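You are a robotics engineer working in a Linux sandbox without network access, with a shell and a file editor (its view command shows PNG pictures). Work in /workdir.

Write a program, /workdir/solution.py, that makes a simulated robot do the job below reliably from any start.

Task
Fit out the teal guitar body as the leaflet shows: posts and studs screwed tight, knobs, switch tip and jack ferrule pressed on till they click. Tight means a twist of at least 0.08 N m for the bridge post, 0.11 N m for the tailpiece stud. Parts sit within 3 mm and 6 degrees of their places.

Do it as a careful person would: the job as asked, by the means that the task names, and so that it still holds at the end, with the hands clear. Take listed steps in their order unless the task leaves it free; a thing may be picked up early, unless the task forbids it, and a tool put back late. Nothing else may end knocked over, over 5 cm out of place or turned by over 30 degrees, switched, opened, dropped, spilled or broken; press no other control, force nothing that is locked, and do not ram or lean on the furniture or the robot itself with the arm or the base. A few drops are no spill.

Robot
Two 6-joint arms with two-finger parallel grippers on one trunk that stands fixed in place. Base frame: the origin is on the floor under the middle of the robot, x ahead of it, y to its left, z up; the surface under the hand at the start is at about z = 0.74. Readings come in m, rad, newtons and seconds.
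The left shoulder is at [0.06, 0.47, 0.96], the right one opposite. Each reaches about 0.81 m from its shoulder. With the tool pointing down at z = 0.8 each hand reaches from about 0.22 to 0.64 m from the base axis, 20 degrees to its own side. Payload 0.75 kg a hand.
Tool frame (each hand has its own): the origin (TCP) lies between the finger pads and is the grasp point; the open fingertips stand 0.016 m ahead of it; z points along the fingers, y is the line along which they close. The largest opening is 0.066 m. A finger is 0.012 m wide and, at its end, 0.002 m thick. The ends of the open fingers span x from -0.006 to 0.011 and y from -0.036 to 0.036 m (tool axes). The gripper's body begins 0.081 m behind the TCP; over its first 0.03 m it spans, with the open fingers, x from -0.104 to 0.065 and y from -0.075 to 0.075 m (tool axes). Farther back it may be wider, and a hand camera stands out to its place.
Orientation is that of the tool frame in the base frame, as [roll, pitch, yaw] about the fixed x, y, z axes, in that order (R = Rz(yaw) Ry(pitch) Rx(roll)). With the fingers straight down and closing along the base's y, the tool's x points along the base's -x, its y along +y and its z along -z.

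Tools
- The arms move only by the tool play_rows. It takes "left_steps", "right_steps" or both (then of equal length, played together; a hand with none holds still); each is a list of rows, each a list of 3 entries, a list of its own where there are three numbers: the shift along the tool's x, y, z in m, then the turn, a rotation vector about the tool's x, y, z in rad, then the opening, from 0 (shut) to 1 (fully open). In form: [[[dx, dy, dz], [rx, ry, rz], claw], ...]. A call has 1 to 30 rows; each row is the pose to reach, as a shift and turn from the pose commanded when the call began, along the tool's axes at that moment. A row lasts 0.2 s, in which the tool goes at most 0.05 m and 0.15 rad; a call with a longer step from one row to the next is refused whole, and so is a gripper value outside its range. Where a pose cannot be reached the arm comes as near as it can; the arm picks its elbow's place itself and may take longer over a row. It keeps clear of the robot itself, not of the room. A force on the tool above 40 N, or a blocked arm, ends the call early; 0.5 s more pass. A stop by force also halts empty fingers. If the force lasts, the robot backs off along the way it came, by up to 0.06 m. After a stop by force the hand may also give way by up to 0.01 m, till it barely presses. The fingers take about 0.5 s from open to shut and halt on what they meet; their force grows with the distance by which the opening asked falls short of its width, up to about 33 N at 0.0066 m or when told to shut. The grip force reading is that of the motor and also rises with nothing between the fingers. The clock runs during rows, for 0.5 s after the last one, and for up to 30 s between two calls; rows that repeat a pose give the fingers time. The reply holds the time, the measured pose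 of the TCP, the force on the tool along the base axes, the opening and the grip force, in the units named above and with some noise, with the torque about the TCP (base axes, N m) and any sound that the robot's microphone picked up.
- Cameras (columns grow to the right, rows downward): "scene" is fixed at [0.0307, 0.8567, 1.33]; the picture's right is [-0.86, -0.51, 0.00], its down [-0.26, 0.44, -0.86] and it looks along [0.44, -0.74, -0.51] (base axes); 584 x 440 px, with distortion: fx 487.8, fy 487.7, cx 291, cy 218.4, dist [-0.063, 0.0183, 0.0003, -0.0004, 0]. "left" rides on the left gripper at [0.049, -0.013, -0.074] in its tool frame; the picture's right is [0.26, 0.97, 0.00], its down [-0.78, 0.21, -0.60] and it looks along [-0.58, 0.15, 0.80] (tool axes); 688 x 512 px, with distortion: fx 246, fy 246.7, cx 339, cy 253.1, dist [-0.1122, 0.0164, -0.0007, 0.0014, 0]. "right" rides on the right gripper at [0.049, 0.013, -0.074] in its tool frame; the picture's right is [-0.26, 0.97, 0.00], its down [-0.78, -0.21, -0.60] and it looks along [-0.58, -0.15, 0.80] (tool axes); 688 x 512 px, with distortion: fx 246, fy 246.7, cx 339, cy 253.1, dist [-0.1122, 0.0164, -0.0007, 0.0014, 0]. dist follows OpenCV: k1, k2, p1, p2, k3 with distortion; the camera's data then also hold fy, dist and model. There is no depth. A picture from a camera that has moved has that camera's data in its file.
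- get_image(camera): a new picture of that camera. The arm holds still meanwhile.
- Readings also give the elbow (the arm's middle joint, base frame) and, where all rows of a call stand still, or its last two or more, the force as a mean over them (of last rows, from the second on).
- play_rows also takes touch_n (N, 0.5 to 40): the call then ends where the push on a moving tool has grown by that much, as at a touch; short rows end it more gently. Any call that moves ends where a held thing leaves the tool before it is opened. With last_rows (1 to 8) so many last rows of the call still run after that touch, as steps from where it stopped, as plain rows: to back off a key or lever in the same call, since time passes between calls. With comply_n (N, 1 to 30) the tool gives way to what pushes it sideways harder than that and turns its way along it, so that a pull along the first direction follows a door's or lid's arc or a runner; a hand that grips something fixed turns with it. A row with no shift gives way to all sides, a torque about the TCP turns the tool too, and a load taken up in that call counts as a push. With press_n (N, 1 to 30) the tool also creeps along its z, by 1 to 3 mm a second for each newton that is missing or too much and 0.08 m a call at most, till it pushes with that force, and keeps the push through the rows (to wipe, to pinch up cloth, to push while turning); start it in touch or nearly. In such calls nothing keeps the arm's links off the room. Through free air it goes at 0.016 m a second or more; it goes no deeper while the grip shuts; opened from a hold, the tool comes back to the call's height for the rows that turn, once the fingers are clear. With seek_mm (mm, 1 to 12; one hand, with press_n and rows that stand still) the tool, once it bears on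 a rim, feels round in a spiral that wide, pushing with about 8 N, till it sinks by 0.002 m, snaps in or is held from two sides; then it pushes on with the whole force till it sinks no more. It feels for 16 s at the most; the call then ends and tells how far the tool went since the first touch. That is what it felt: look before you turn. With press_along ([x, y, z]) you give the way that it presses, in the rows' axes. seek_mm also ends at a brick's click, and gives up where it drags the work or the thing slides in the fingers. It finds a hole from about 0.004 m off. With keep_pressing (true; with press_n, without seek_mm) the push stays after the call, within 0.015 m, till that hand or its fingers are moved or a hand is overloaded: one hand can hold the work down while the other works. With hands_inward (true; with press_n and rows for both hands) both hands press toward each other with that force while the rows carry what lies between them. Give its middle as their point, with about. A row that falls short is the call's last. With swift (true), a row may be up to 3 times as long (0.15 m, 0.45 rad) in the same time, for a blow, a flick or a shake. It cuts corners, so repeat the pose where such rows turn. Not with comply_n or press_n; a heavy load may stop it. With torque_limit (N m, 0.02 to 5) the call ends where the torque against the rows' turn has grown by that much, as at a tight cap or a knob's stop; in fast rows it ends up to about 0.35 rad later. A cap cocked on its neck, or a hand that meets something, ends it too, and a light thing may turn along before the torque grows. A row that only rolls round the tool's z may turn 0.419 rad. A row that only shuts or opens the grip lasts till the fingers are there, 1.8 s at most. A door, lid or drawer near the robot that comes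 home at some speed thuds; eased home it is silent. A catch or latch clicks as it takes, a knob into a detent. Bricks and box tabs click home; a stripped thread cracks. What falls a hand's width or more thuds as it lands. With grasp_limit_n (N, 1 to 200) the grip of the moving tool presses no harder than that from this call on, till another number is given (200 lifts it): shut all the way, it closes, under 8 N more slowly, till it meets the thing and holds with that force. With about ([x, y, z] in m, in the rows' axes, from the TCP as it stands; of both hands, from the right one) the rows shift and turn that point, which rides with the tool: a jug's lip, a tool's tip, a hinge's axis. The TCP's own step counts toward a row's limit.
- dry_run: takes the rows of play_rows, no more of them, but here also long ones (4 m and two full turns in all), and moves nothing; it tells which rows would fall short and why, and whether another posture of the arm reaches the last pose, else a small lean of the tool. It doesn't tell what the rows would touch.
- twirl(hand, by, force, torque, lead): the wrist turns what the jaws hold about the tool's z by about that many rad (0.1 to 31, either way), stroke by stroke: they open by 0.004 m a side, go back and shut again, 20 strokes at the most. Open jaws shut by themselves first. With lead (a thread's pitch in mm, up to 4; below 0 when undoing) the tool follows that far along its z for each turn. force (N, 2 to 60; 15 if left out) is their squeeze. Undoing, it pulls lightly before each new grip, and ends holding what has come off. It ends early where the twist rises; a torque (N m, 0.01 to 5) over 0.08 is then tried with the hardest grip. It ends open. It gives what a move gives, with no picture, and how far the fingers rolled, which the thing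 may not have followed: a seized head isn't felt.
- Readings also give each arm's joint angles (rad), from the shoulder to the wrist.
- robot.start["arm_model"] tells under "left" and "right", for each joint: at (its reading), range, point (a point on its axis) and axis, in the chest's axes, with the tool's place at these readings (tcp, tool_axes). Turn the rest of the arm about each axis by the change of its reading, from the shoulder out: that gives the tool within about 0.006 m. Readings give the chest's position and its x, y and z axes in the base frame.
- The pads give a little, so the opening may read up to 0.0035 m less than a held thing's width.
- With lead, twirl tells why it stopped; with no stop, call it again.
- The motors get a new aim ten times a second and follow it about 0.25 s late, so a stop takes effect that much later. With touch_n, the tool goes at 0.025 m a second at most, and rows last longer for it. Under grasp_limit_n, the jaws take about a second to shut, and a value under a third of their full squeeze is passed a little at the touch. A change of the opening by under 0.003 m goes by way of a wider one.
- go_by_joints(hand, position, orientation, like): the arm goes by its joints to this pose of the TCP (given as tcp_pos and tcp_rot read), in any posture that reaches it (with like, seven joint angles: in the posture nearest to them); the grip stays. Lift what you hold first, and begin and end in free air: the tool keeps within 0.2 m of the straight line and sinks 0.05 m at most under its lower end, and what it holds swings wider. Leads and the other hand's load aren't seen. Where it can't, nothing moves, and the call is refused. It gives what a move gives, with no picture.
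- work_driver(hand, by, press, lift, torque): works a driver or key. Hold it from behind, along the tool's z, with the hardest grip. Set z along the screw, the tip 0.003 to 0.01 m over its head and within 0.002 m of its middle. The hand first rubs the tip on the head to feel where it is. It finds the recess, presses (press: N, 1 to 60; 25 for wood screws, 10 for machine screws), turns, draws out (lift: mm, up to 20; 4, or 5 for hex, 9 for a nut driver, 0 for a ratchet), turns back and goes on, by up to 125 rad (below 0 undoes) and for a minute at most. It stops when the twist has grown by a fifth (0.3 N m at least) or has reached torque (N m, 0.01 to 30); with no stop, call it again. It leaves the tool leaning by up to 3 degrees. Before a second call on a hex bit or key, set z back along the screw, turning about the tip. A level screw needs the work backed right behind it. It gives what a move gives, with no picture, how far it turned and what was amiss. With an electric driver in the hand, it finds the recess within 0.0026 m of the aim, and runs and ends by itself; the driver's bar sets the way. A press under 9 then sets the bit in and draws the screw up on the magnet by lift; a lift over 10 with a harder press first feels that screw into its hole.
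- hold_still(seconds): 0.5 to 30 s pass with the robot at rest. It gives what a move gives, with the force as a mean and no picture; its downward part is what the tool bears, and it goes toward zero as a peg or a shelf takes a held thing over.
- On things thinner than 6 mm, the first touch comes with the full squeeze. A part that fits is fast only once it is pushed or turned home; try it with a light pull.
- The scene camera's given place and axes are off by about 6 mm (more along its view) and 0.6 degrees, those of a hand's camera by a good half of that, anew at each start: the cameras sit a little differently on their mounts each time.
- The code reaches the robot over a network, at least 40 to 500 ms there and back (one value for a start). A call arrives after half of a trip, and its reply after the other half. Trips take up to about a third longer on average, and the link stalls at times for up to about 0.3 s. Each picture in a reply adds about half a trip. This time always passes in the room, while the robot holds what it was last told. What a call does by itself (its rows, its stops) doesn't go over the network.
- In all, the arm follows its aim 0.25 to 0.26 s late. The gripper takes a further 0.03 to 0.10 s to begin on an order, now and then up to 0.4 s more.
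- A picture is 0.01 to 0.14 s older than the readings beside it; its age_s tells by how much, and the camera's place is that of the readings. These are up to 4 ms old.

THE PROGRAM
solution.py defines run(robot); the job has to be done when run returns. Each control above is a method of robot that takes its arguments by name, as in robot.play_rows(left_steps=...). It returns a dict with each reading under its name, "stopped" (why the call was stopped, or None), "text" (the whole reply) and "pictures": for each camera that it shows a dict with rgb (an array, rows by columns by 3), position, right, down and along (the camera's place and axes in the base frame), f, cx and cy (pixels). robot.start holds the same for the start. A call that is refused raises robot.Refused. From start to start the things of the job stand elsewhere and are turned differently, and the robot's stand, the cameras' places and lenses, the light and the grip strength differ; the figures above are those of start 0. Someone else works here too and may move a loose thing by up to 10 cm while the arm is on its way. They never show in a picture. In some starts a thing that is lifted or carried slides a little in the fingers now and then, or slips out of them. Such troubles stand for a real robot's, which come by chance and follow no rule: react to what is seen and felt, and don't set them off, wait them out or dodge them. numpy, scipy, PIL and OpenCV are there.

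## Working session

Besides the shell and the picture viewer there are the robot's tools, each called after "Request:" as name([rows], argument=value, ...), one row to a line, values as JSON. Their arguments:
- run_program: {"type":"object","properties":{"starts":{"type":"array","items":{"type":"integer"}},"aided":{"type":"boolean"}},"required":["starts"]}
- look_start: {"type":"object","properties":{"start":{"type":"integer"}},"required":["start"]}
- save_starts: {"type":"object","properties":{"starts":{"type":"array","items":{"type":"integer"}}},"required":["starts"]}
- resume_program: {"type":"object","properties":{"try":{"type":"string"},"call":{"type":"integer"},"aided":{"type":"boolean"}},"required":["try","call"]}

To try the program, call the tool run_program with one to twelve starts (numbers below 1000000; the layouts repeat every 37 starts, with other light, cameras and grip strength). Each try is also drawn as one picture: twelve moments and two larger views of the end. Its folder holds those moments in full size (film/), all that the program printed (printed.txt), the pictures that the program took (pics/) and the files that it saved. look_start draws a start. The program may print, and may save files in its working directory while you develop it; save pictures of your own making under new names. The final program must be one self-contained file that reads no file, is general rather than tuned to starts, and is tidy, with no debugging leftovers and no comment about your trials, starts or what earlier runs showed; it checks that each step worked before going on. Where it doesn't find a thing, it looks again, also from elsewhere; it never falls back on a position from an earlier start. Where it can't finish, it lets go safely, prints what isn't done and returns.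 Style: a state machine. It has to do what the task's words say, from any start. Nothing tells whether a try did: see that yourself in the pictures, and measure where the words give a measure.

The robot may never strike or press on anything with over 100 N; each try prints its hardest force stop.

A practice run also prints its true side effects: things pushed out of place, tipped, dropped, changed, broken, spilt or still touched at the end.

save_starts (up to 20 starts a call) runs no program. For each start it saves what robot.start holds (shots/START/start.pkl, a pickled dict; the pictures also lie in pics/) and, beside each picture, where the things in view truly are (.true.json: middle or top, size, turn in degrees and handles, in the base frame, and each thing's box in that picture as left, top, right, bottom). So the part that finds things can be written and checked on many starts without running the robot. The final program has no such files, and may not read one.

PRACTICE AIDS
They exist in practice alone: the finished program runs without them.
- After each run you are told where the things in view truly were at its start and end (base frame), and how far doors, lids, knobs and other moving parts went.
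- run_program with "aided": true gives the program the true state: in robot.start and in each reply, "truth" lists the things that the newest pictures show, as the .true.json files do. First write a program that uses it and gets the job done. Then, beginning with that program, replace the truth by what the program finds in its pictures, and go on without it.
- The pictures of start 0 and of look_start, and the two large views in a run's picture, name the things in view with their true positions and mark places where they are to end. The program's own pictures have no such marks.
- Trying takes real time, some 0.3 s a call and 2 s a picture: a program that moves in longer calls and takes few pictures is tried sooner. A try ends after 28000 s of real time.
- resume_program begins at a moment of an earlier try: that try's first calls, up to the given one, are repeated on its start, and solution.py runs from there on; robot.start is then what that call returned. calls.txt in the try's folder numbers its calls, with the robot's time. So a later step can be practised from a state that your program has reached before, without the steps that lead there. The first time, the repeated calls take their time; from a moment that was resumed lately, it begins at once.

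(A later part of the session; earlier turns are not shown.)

View /tmp/a.png

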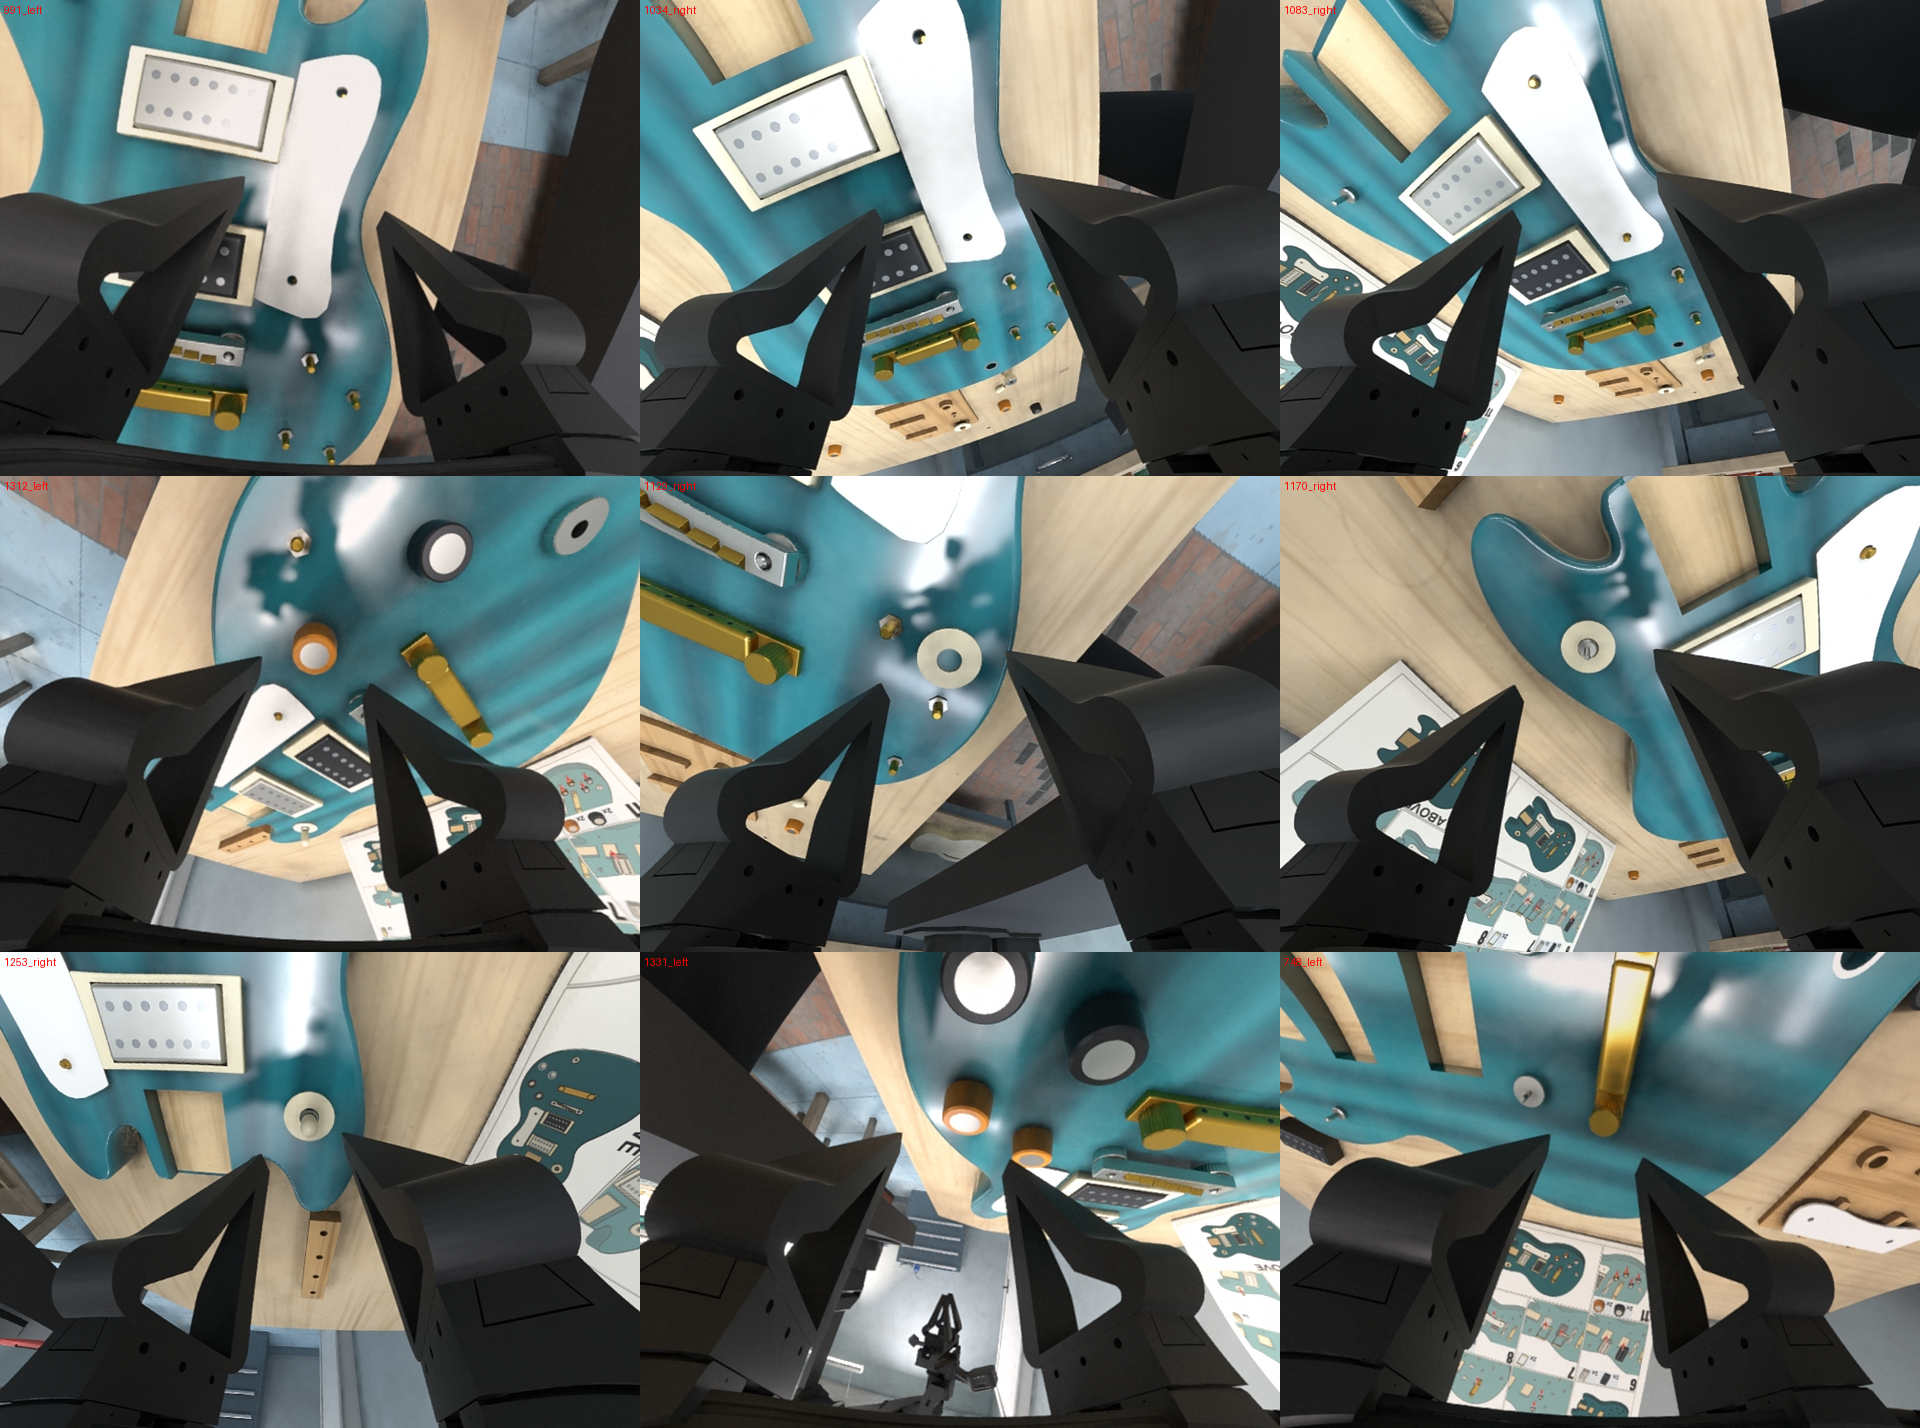

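View /tmp/s0.png

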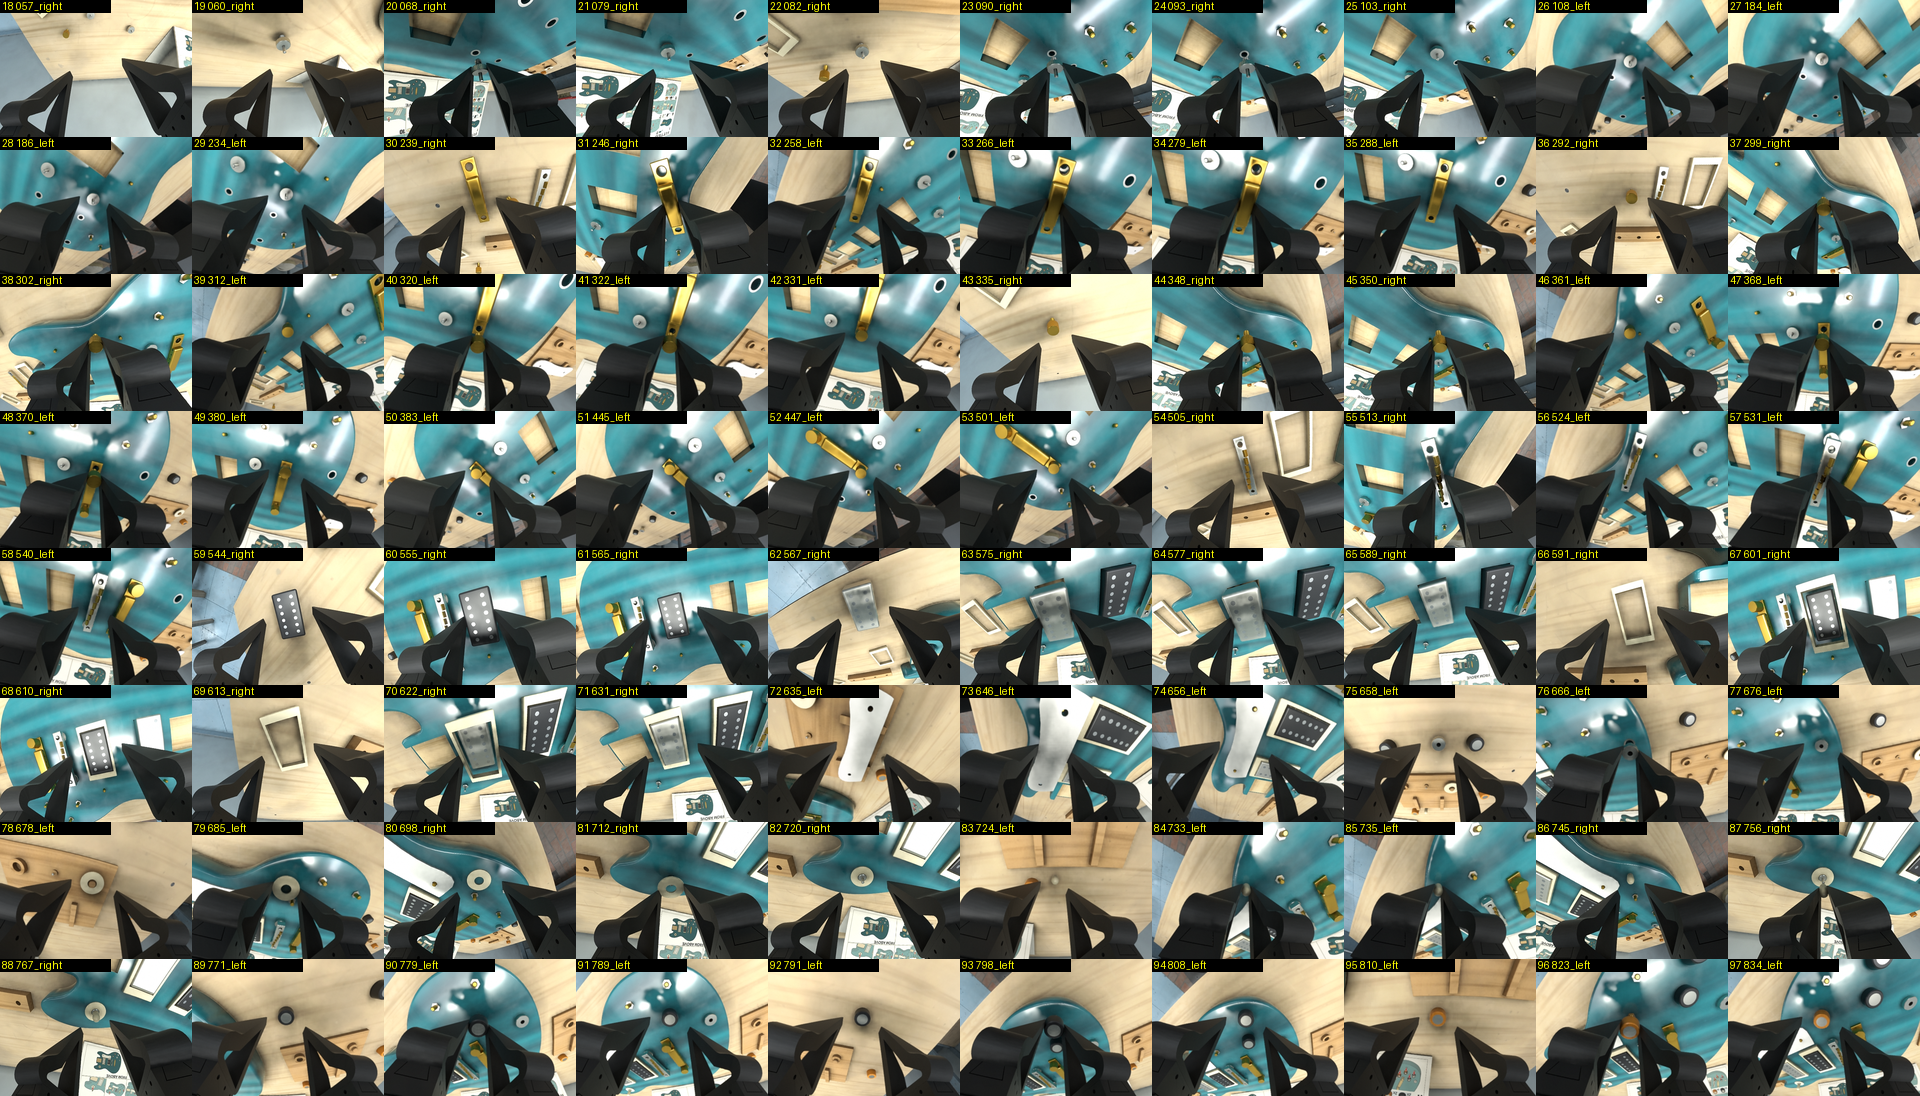

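View /tmp/s1.png

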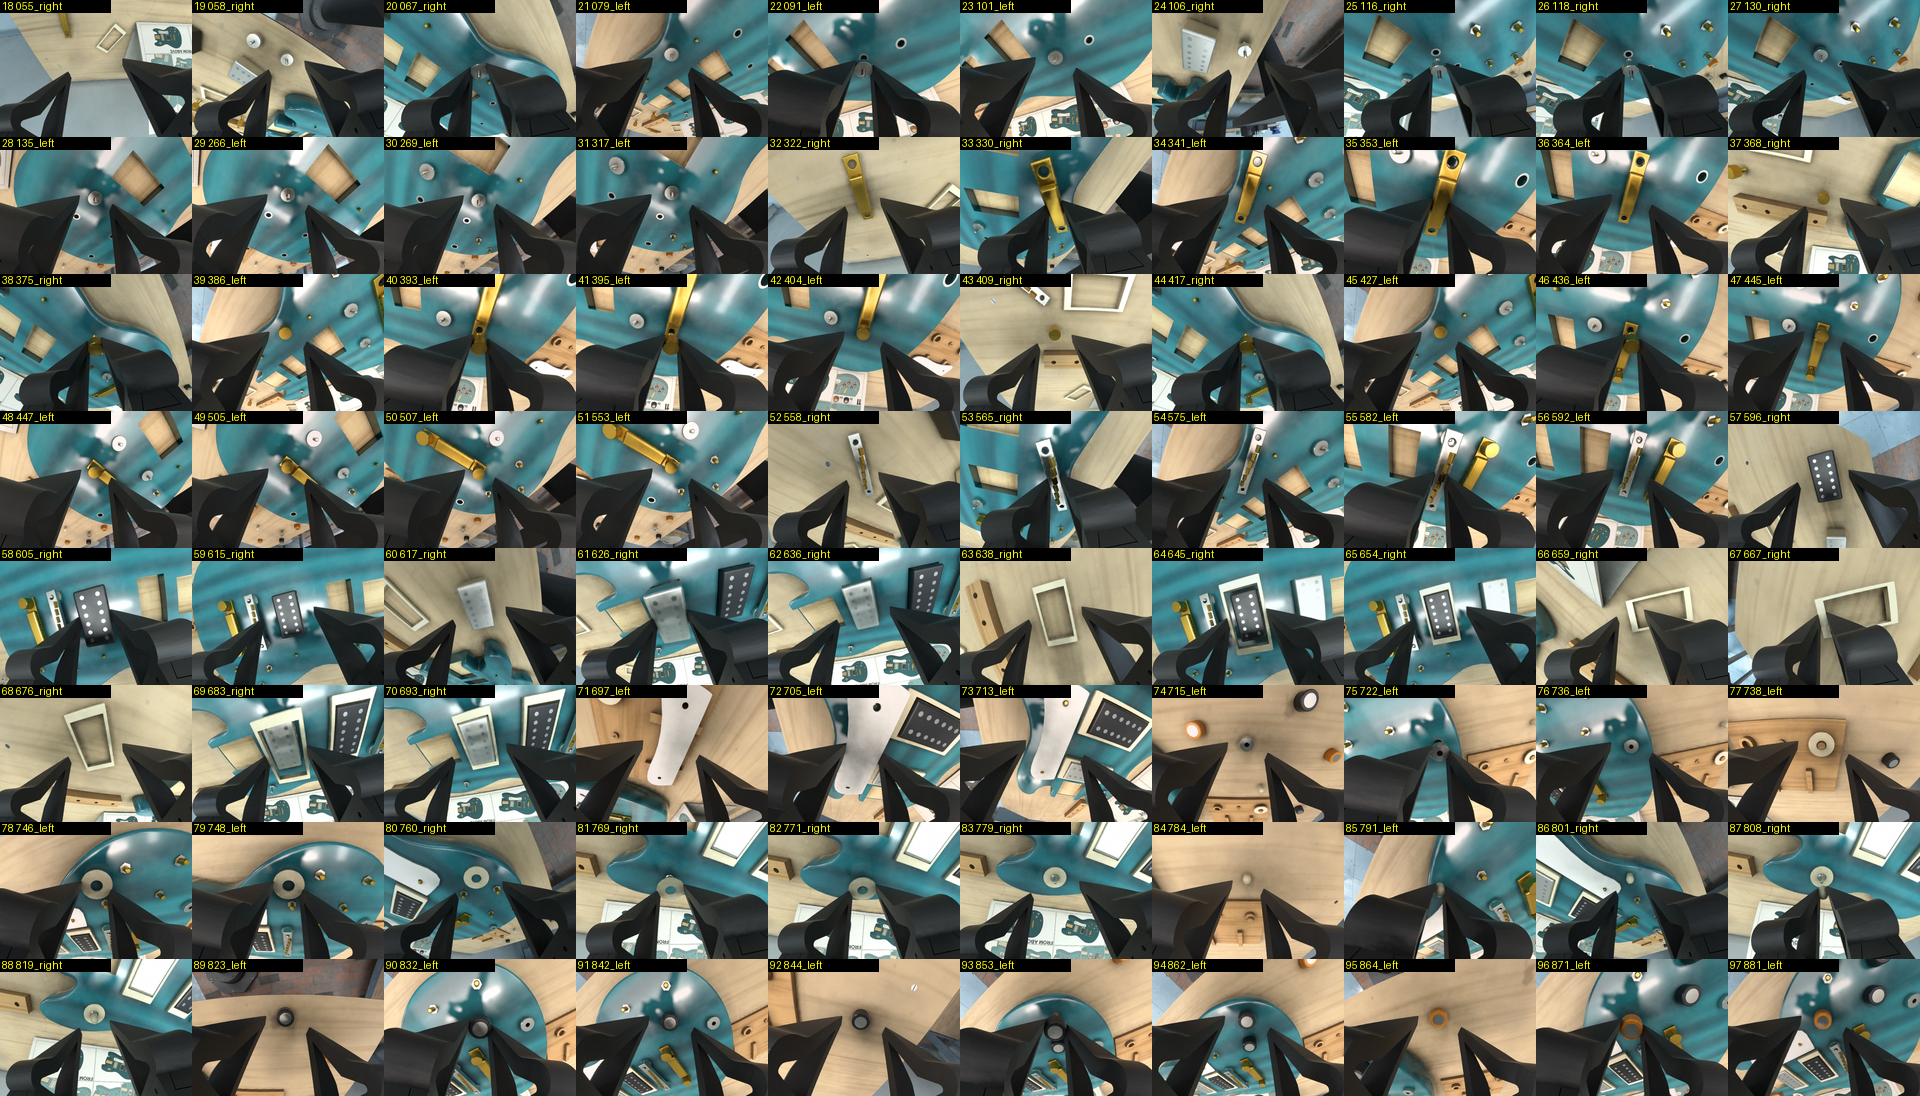

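View /tmp/s2.png

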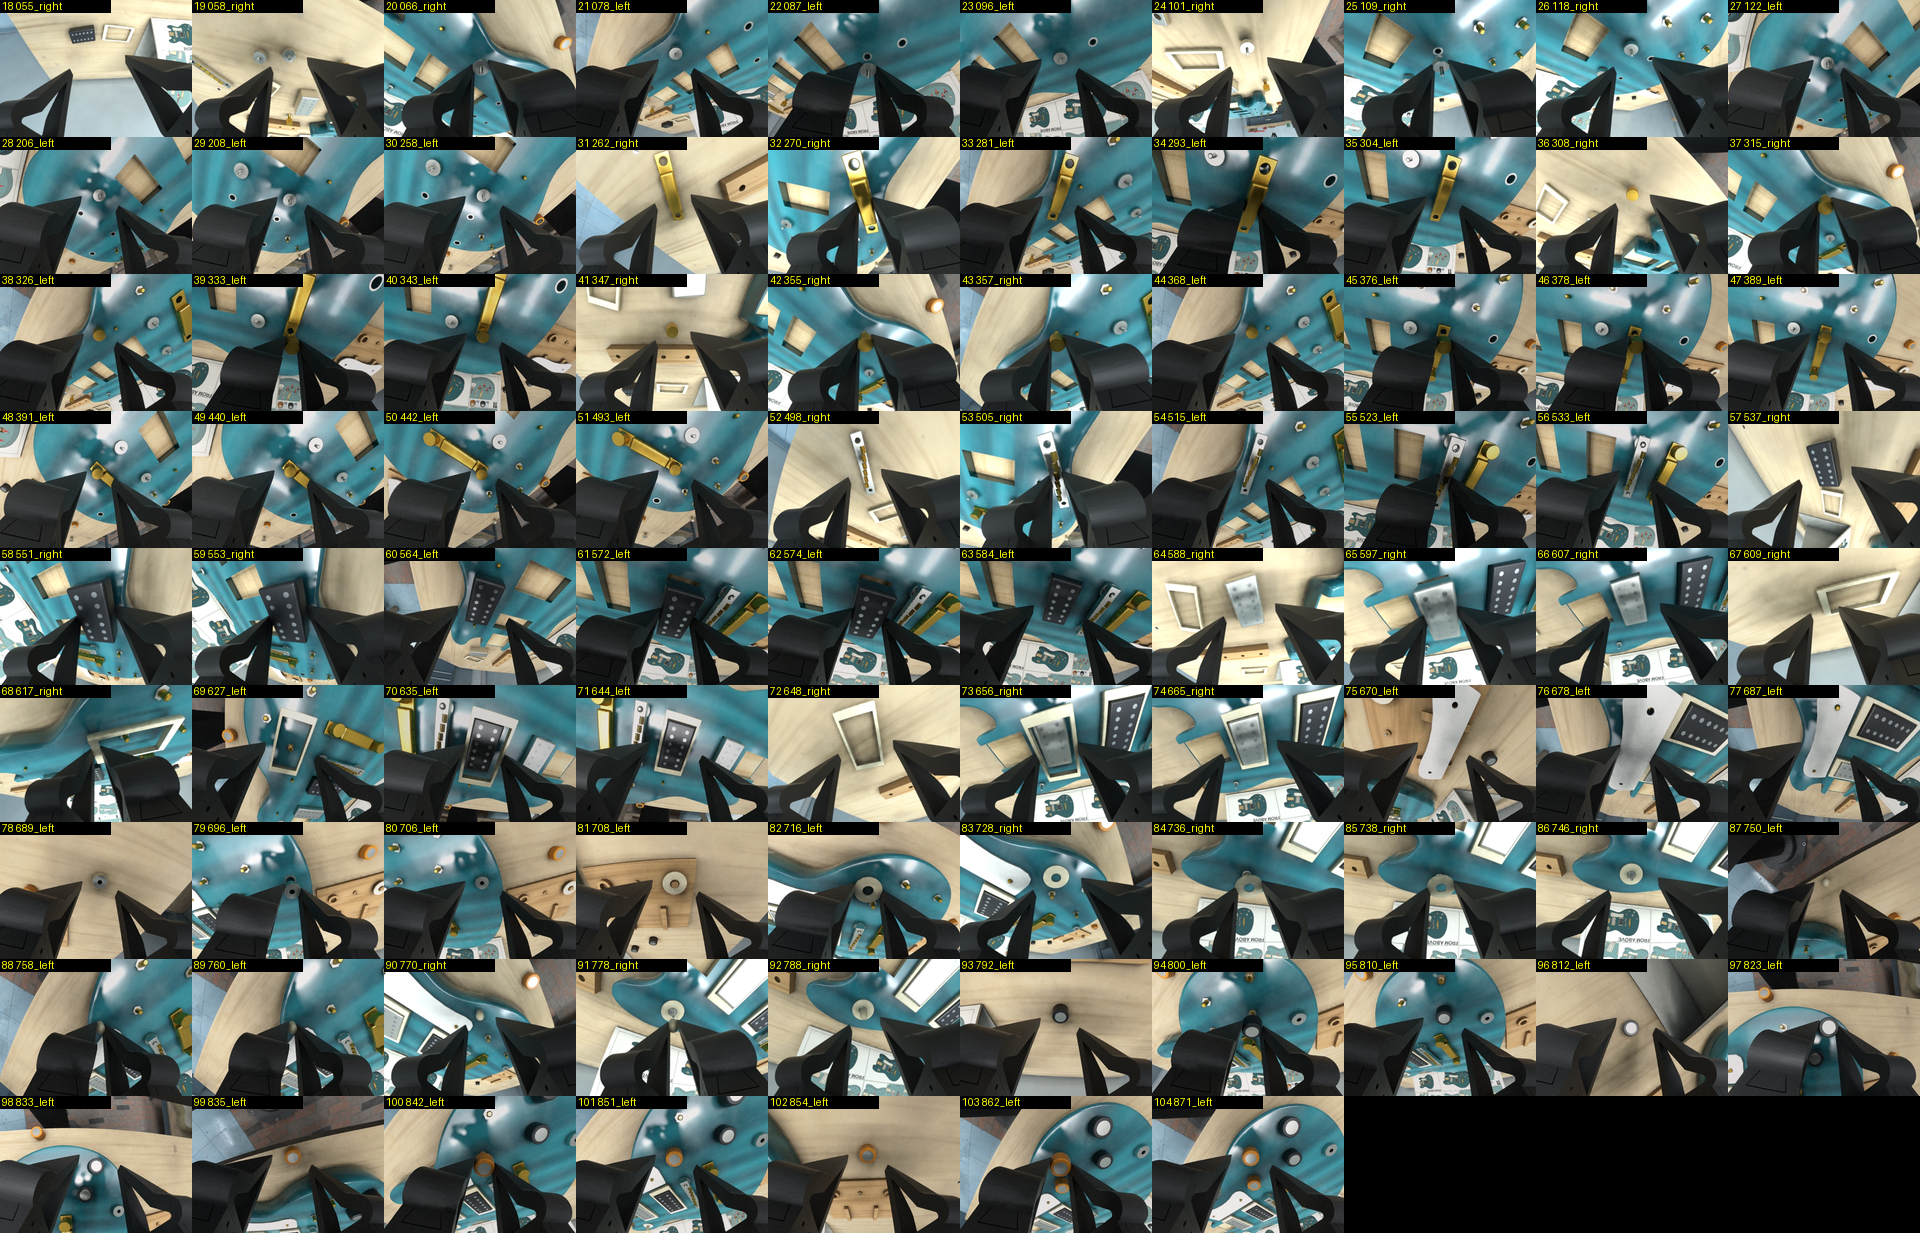

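View /tmp/s3.png

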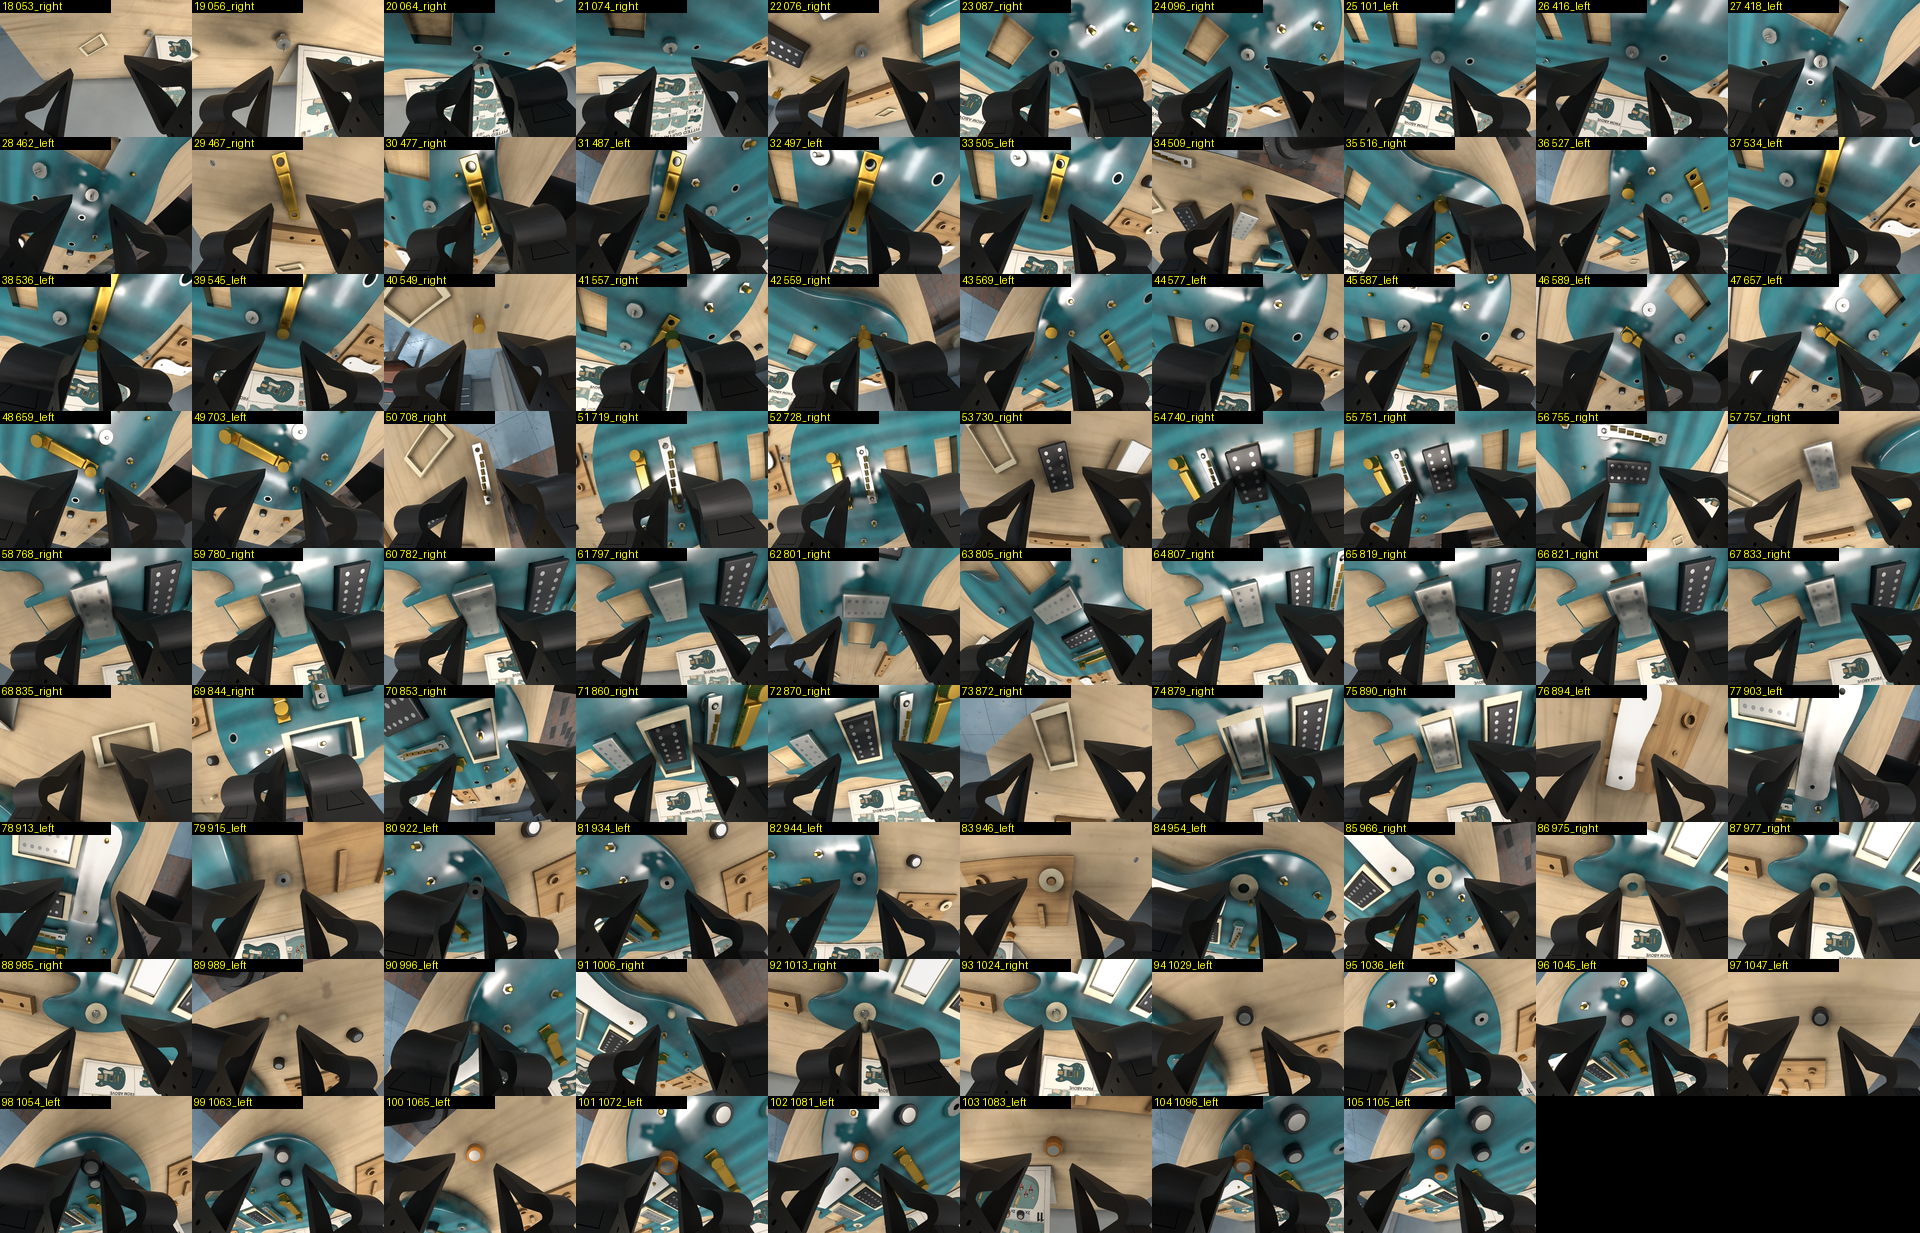

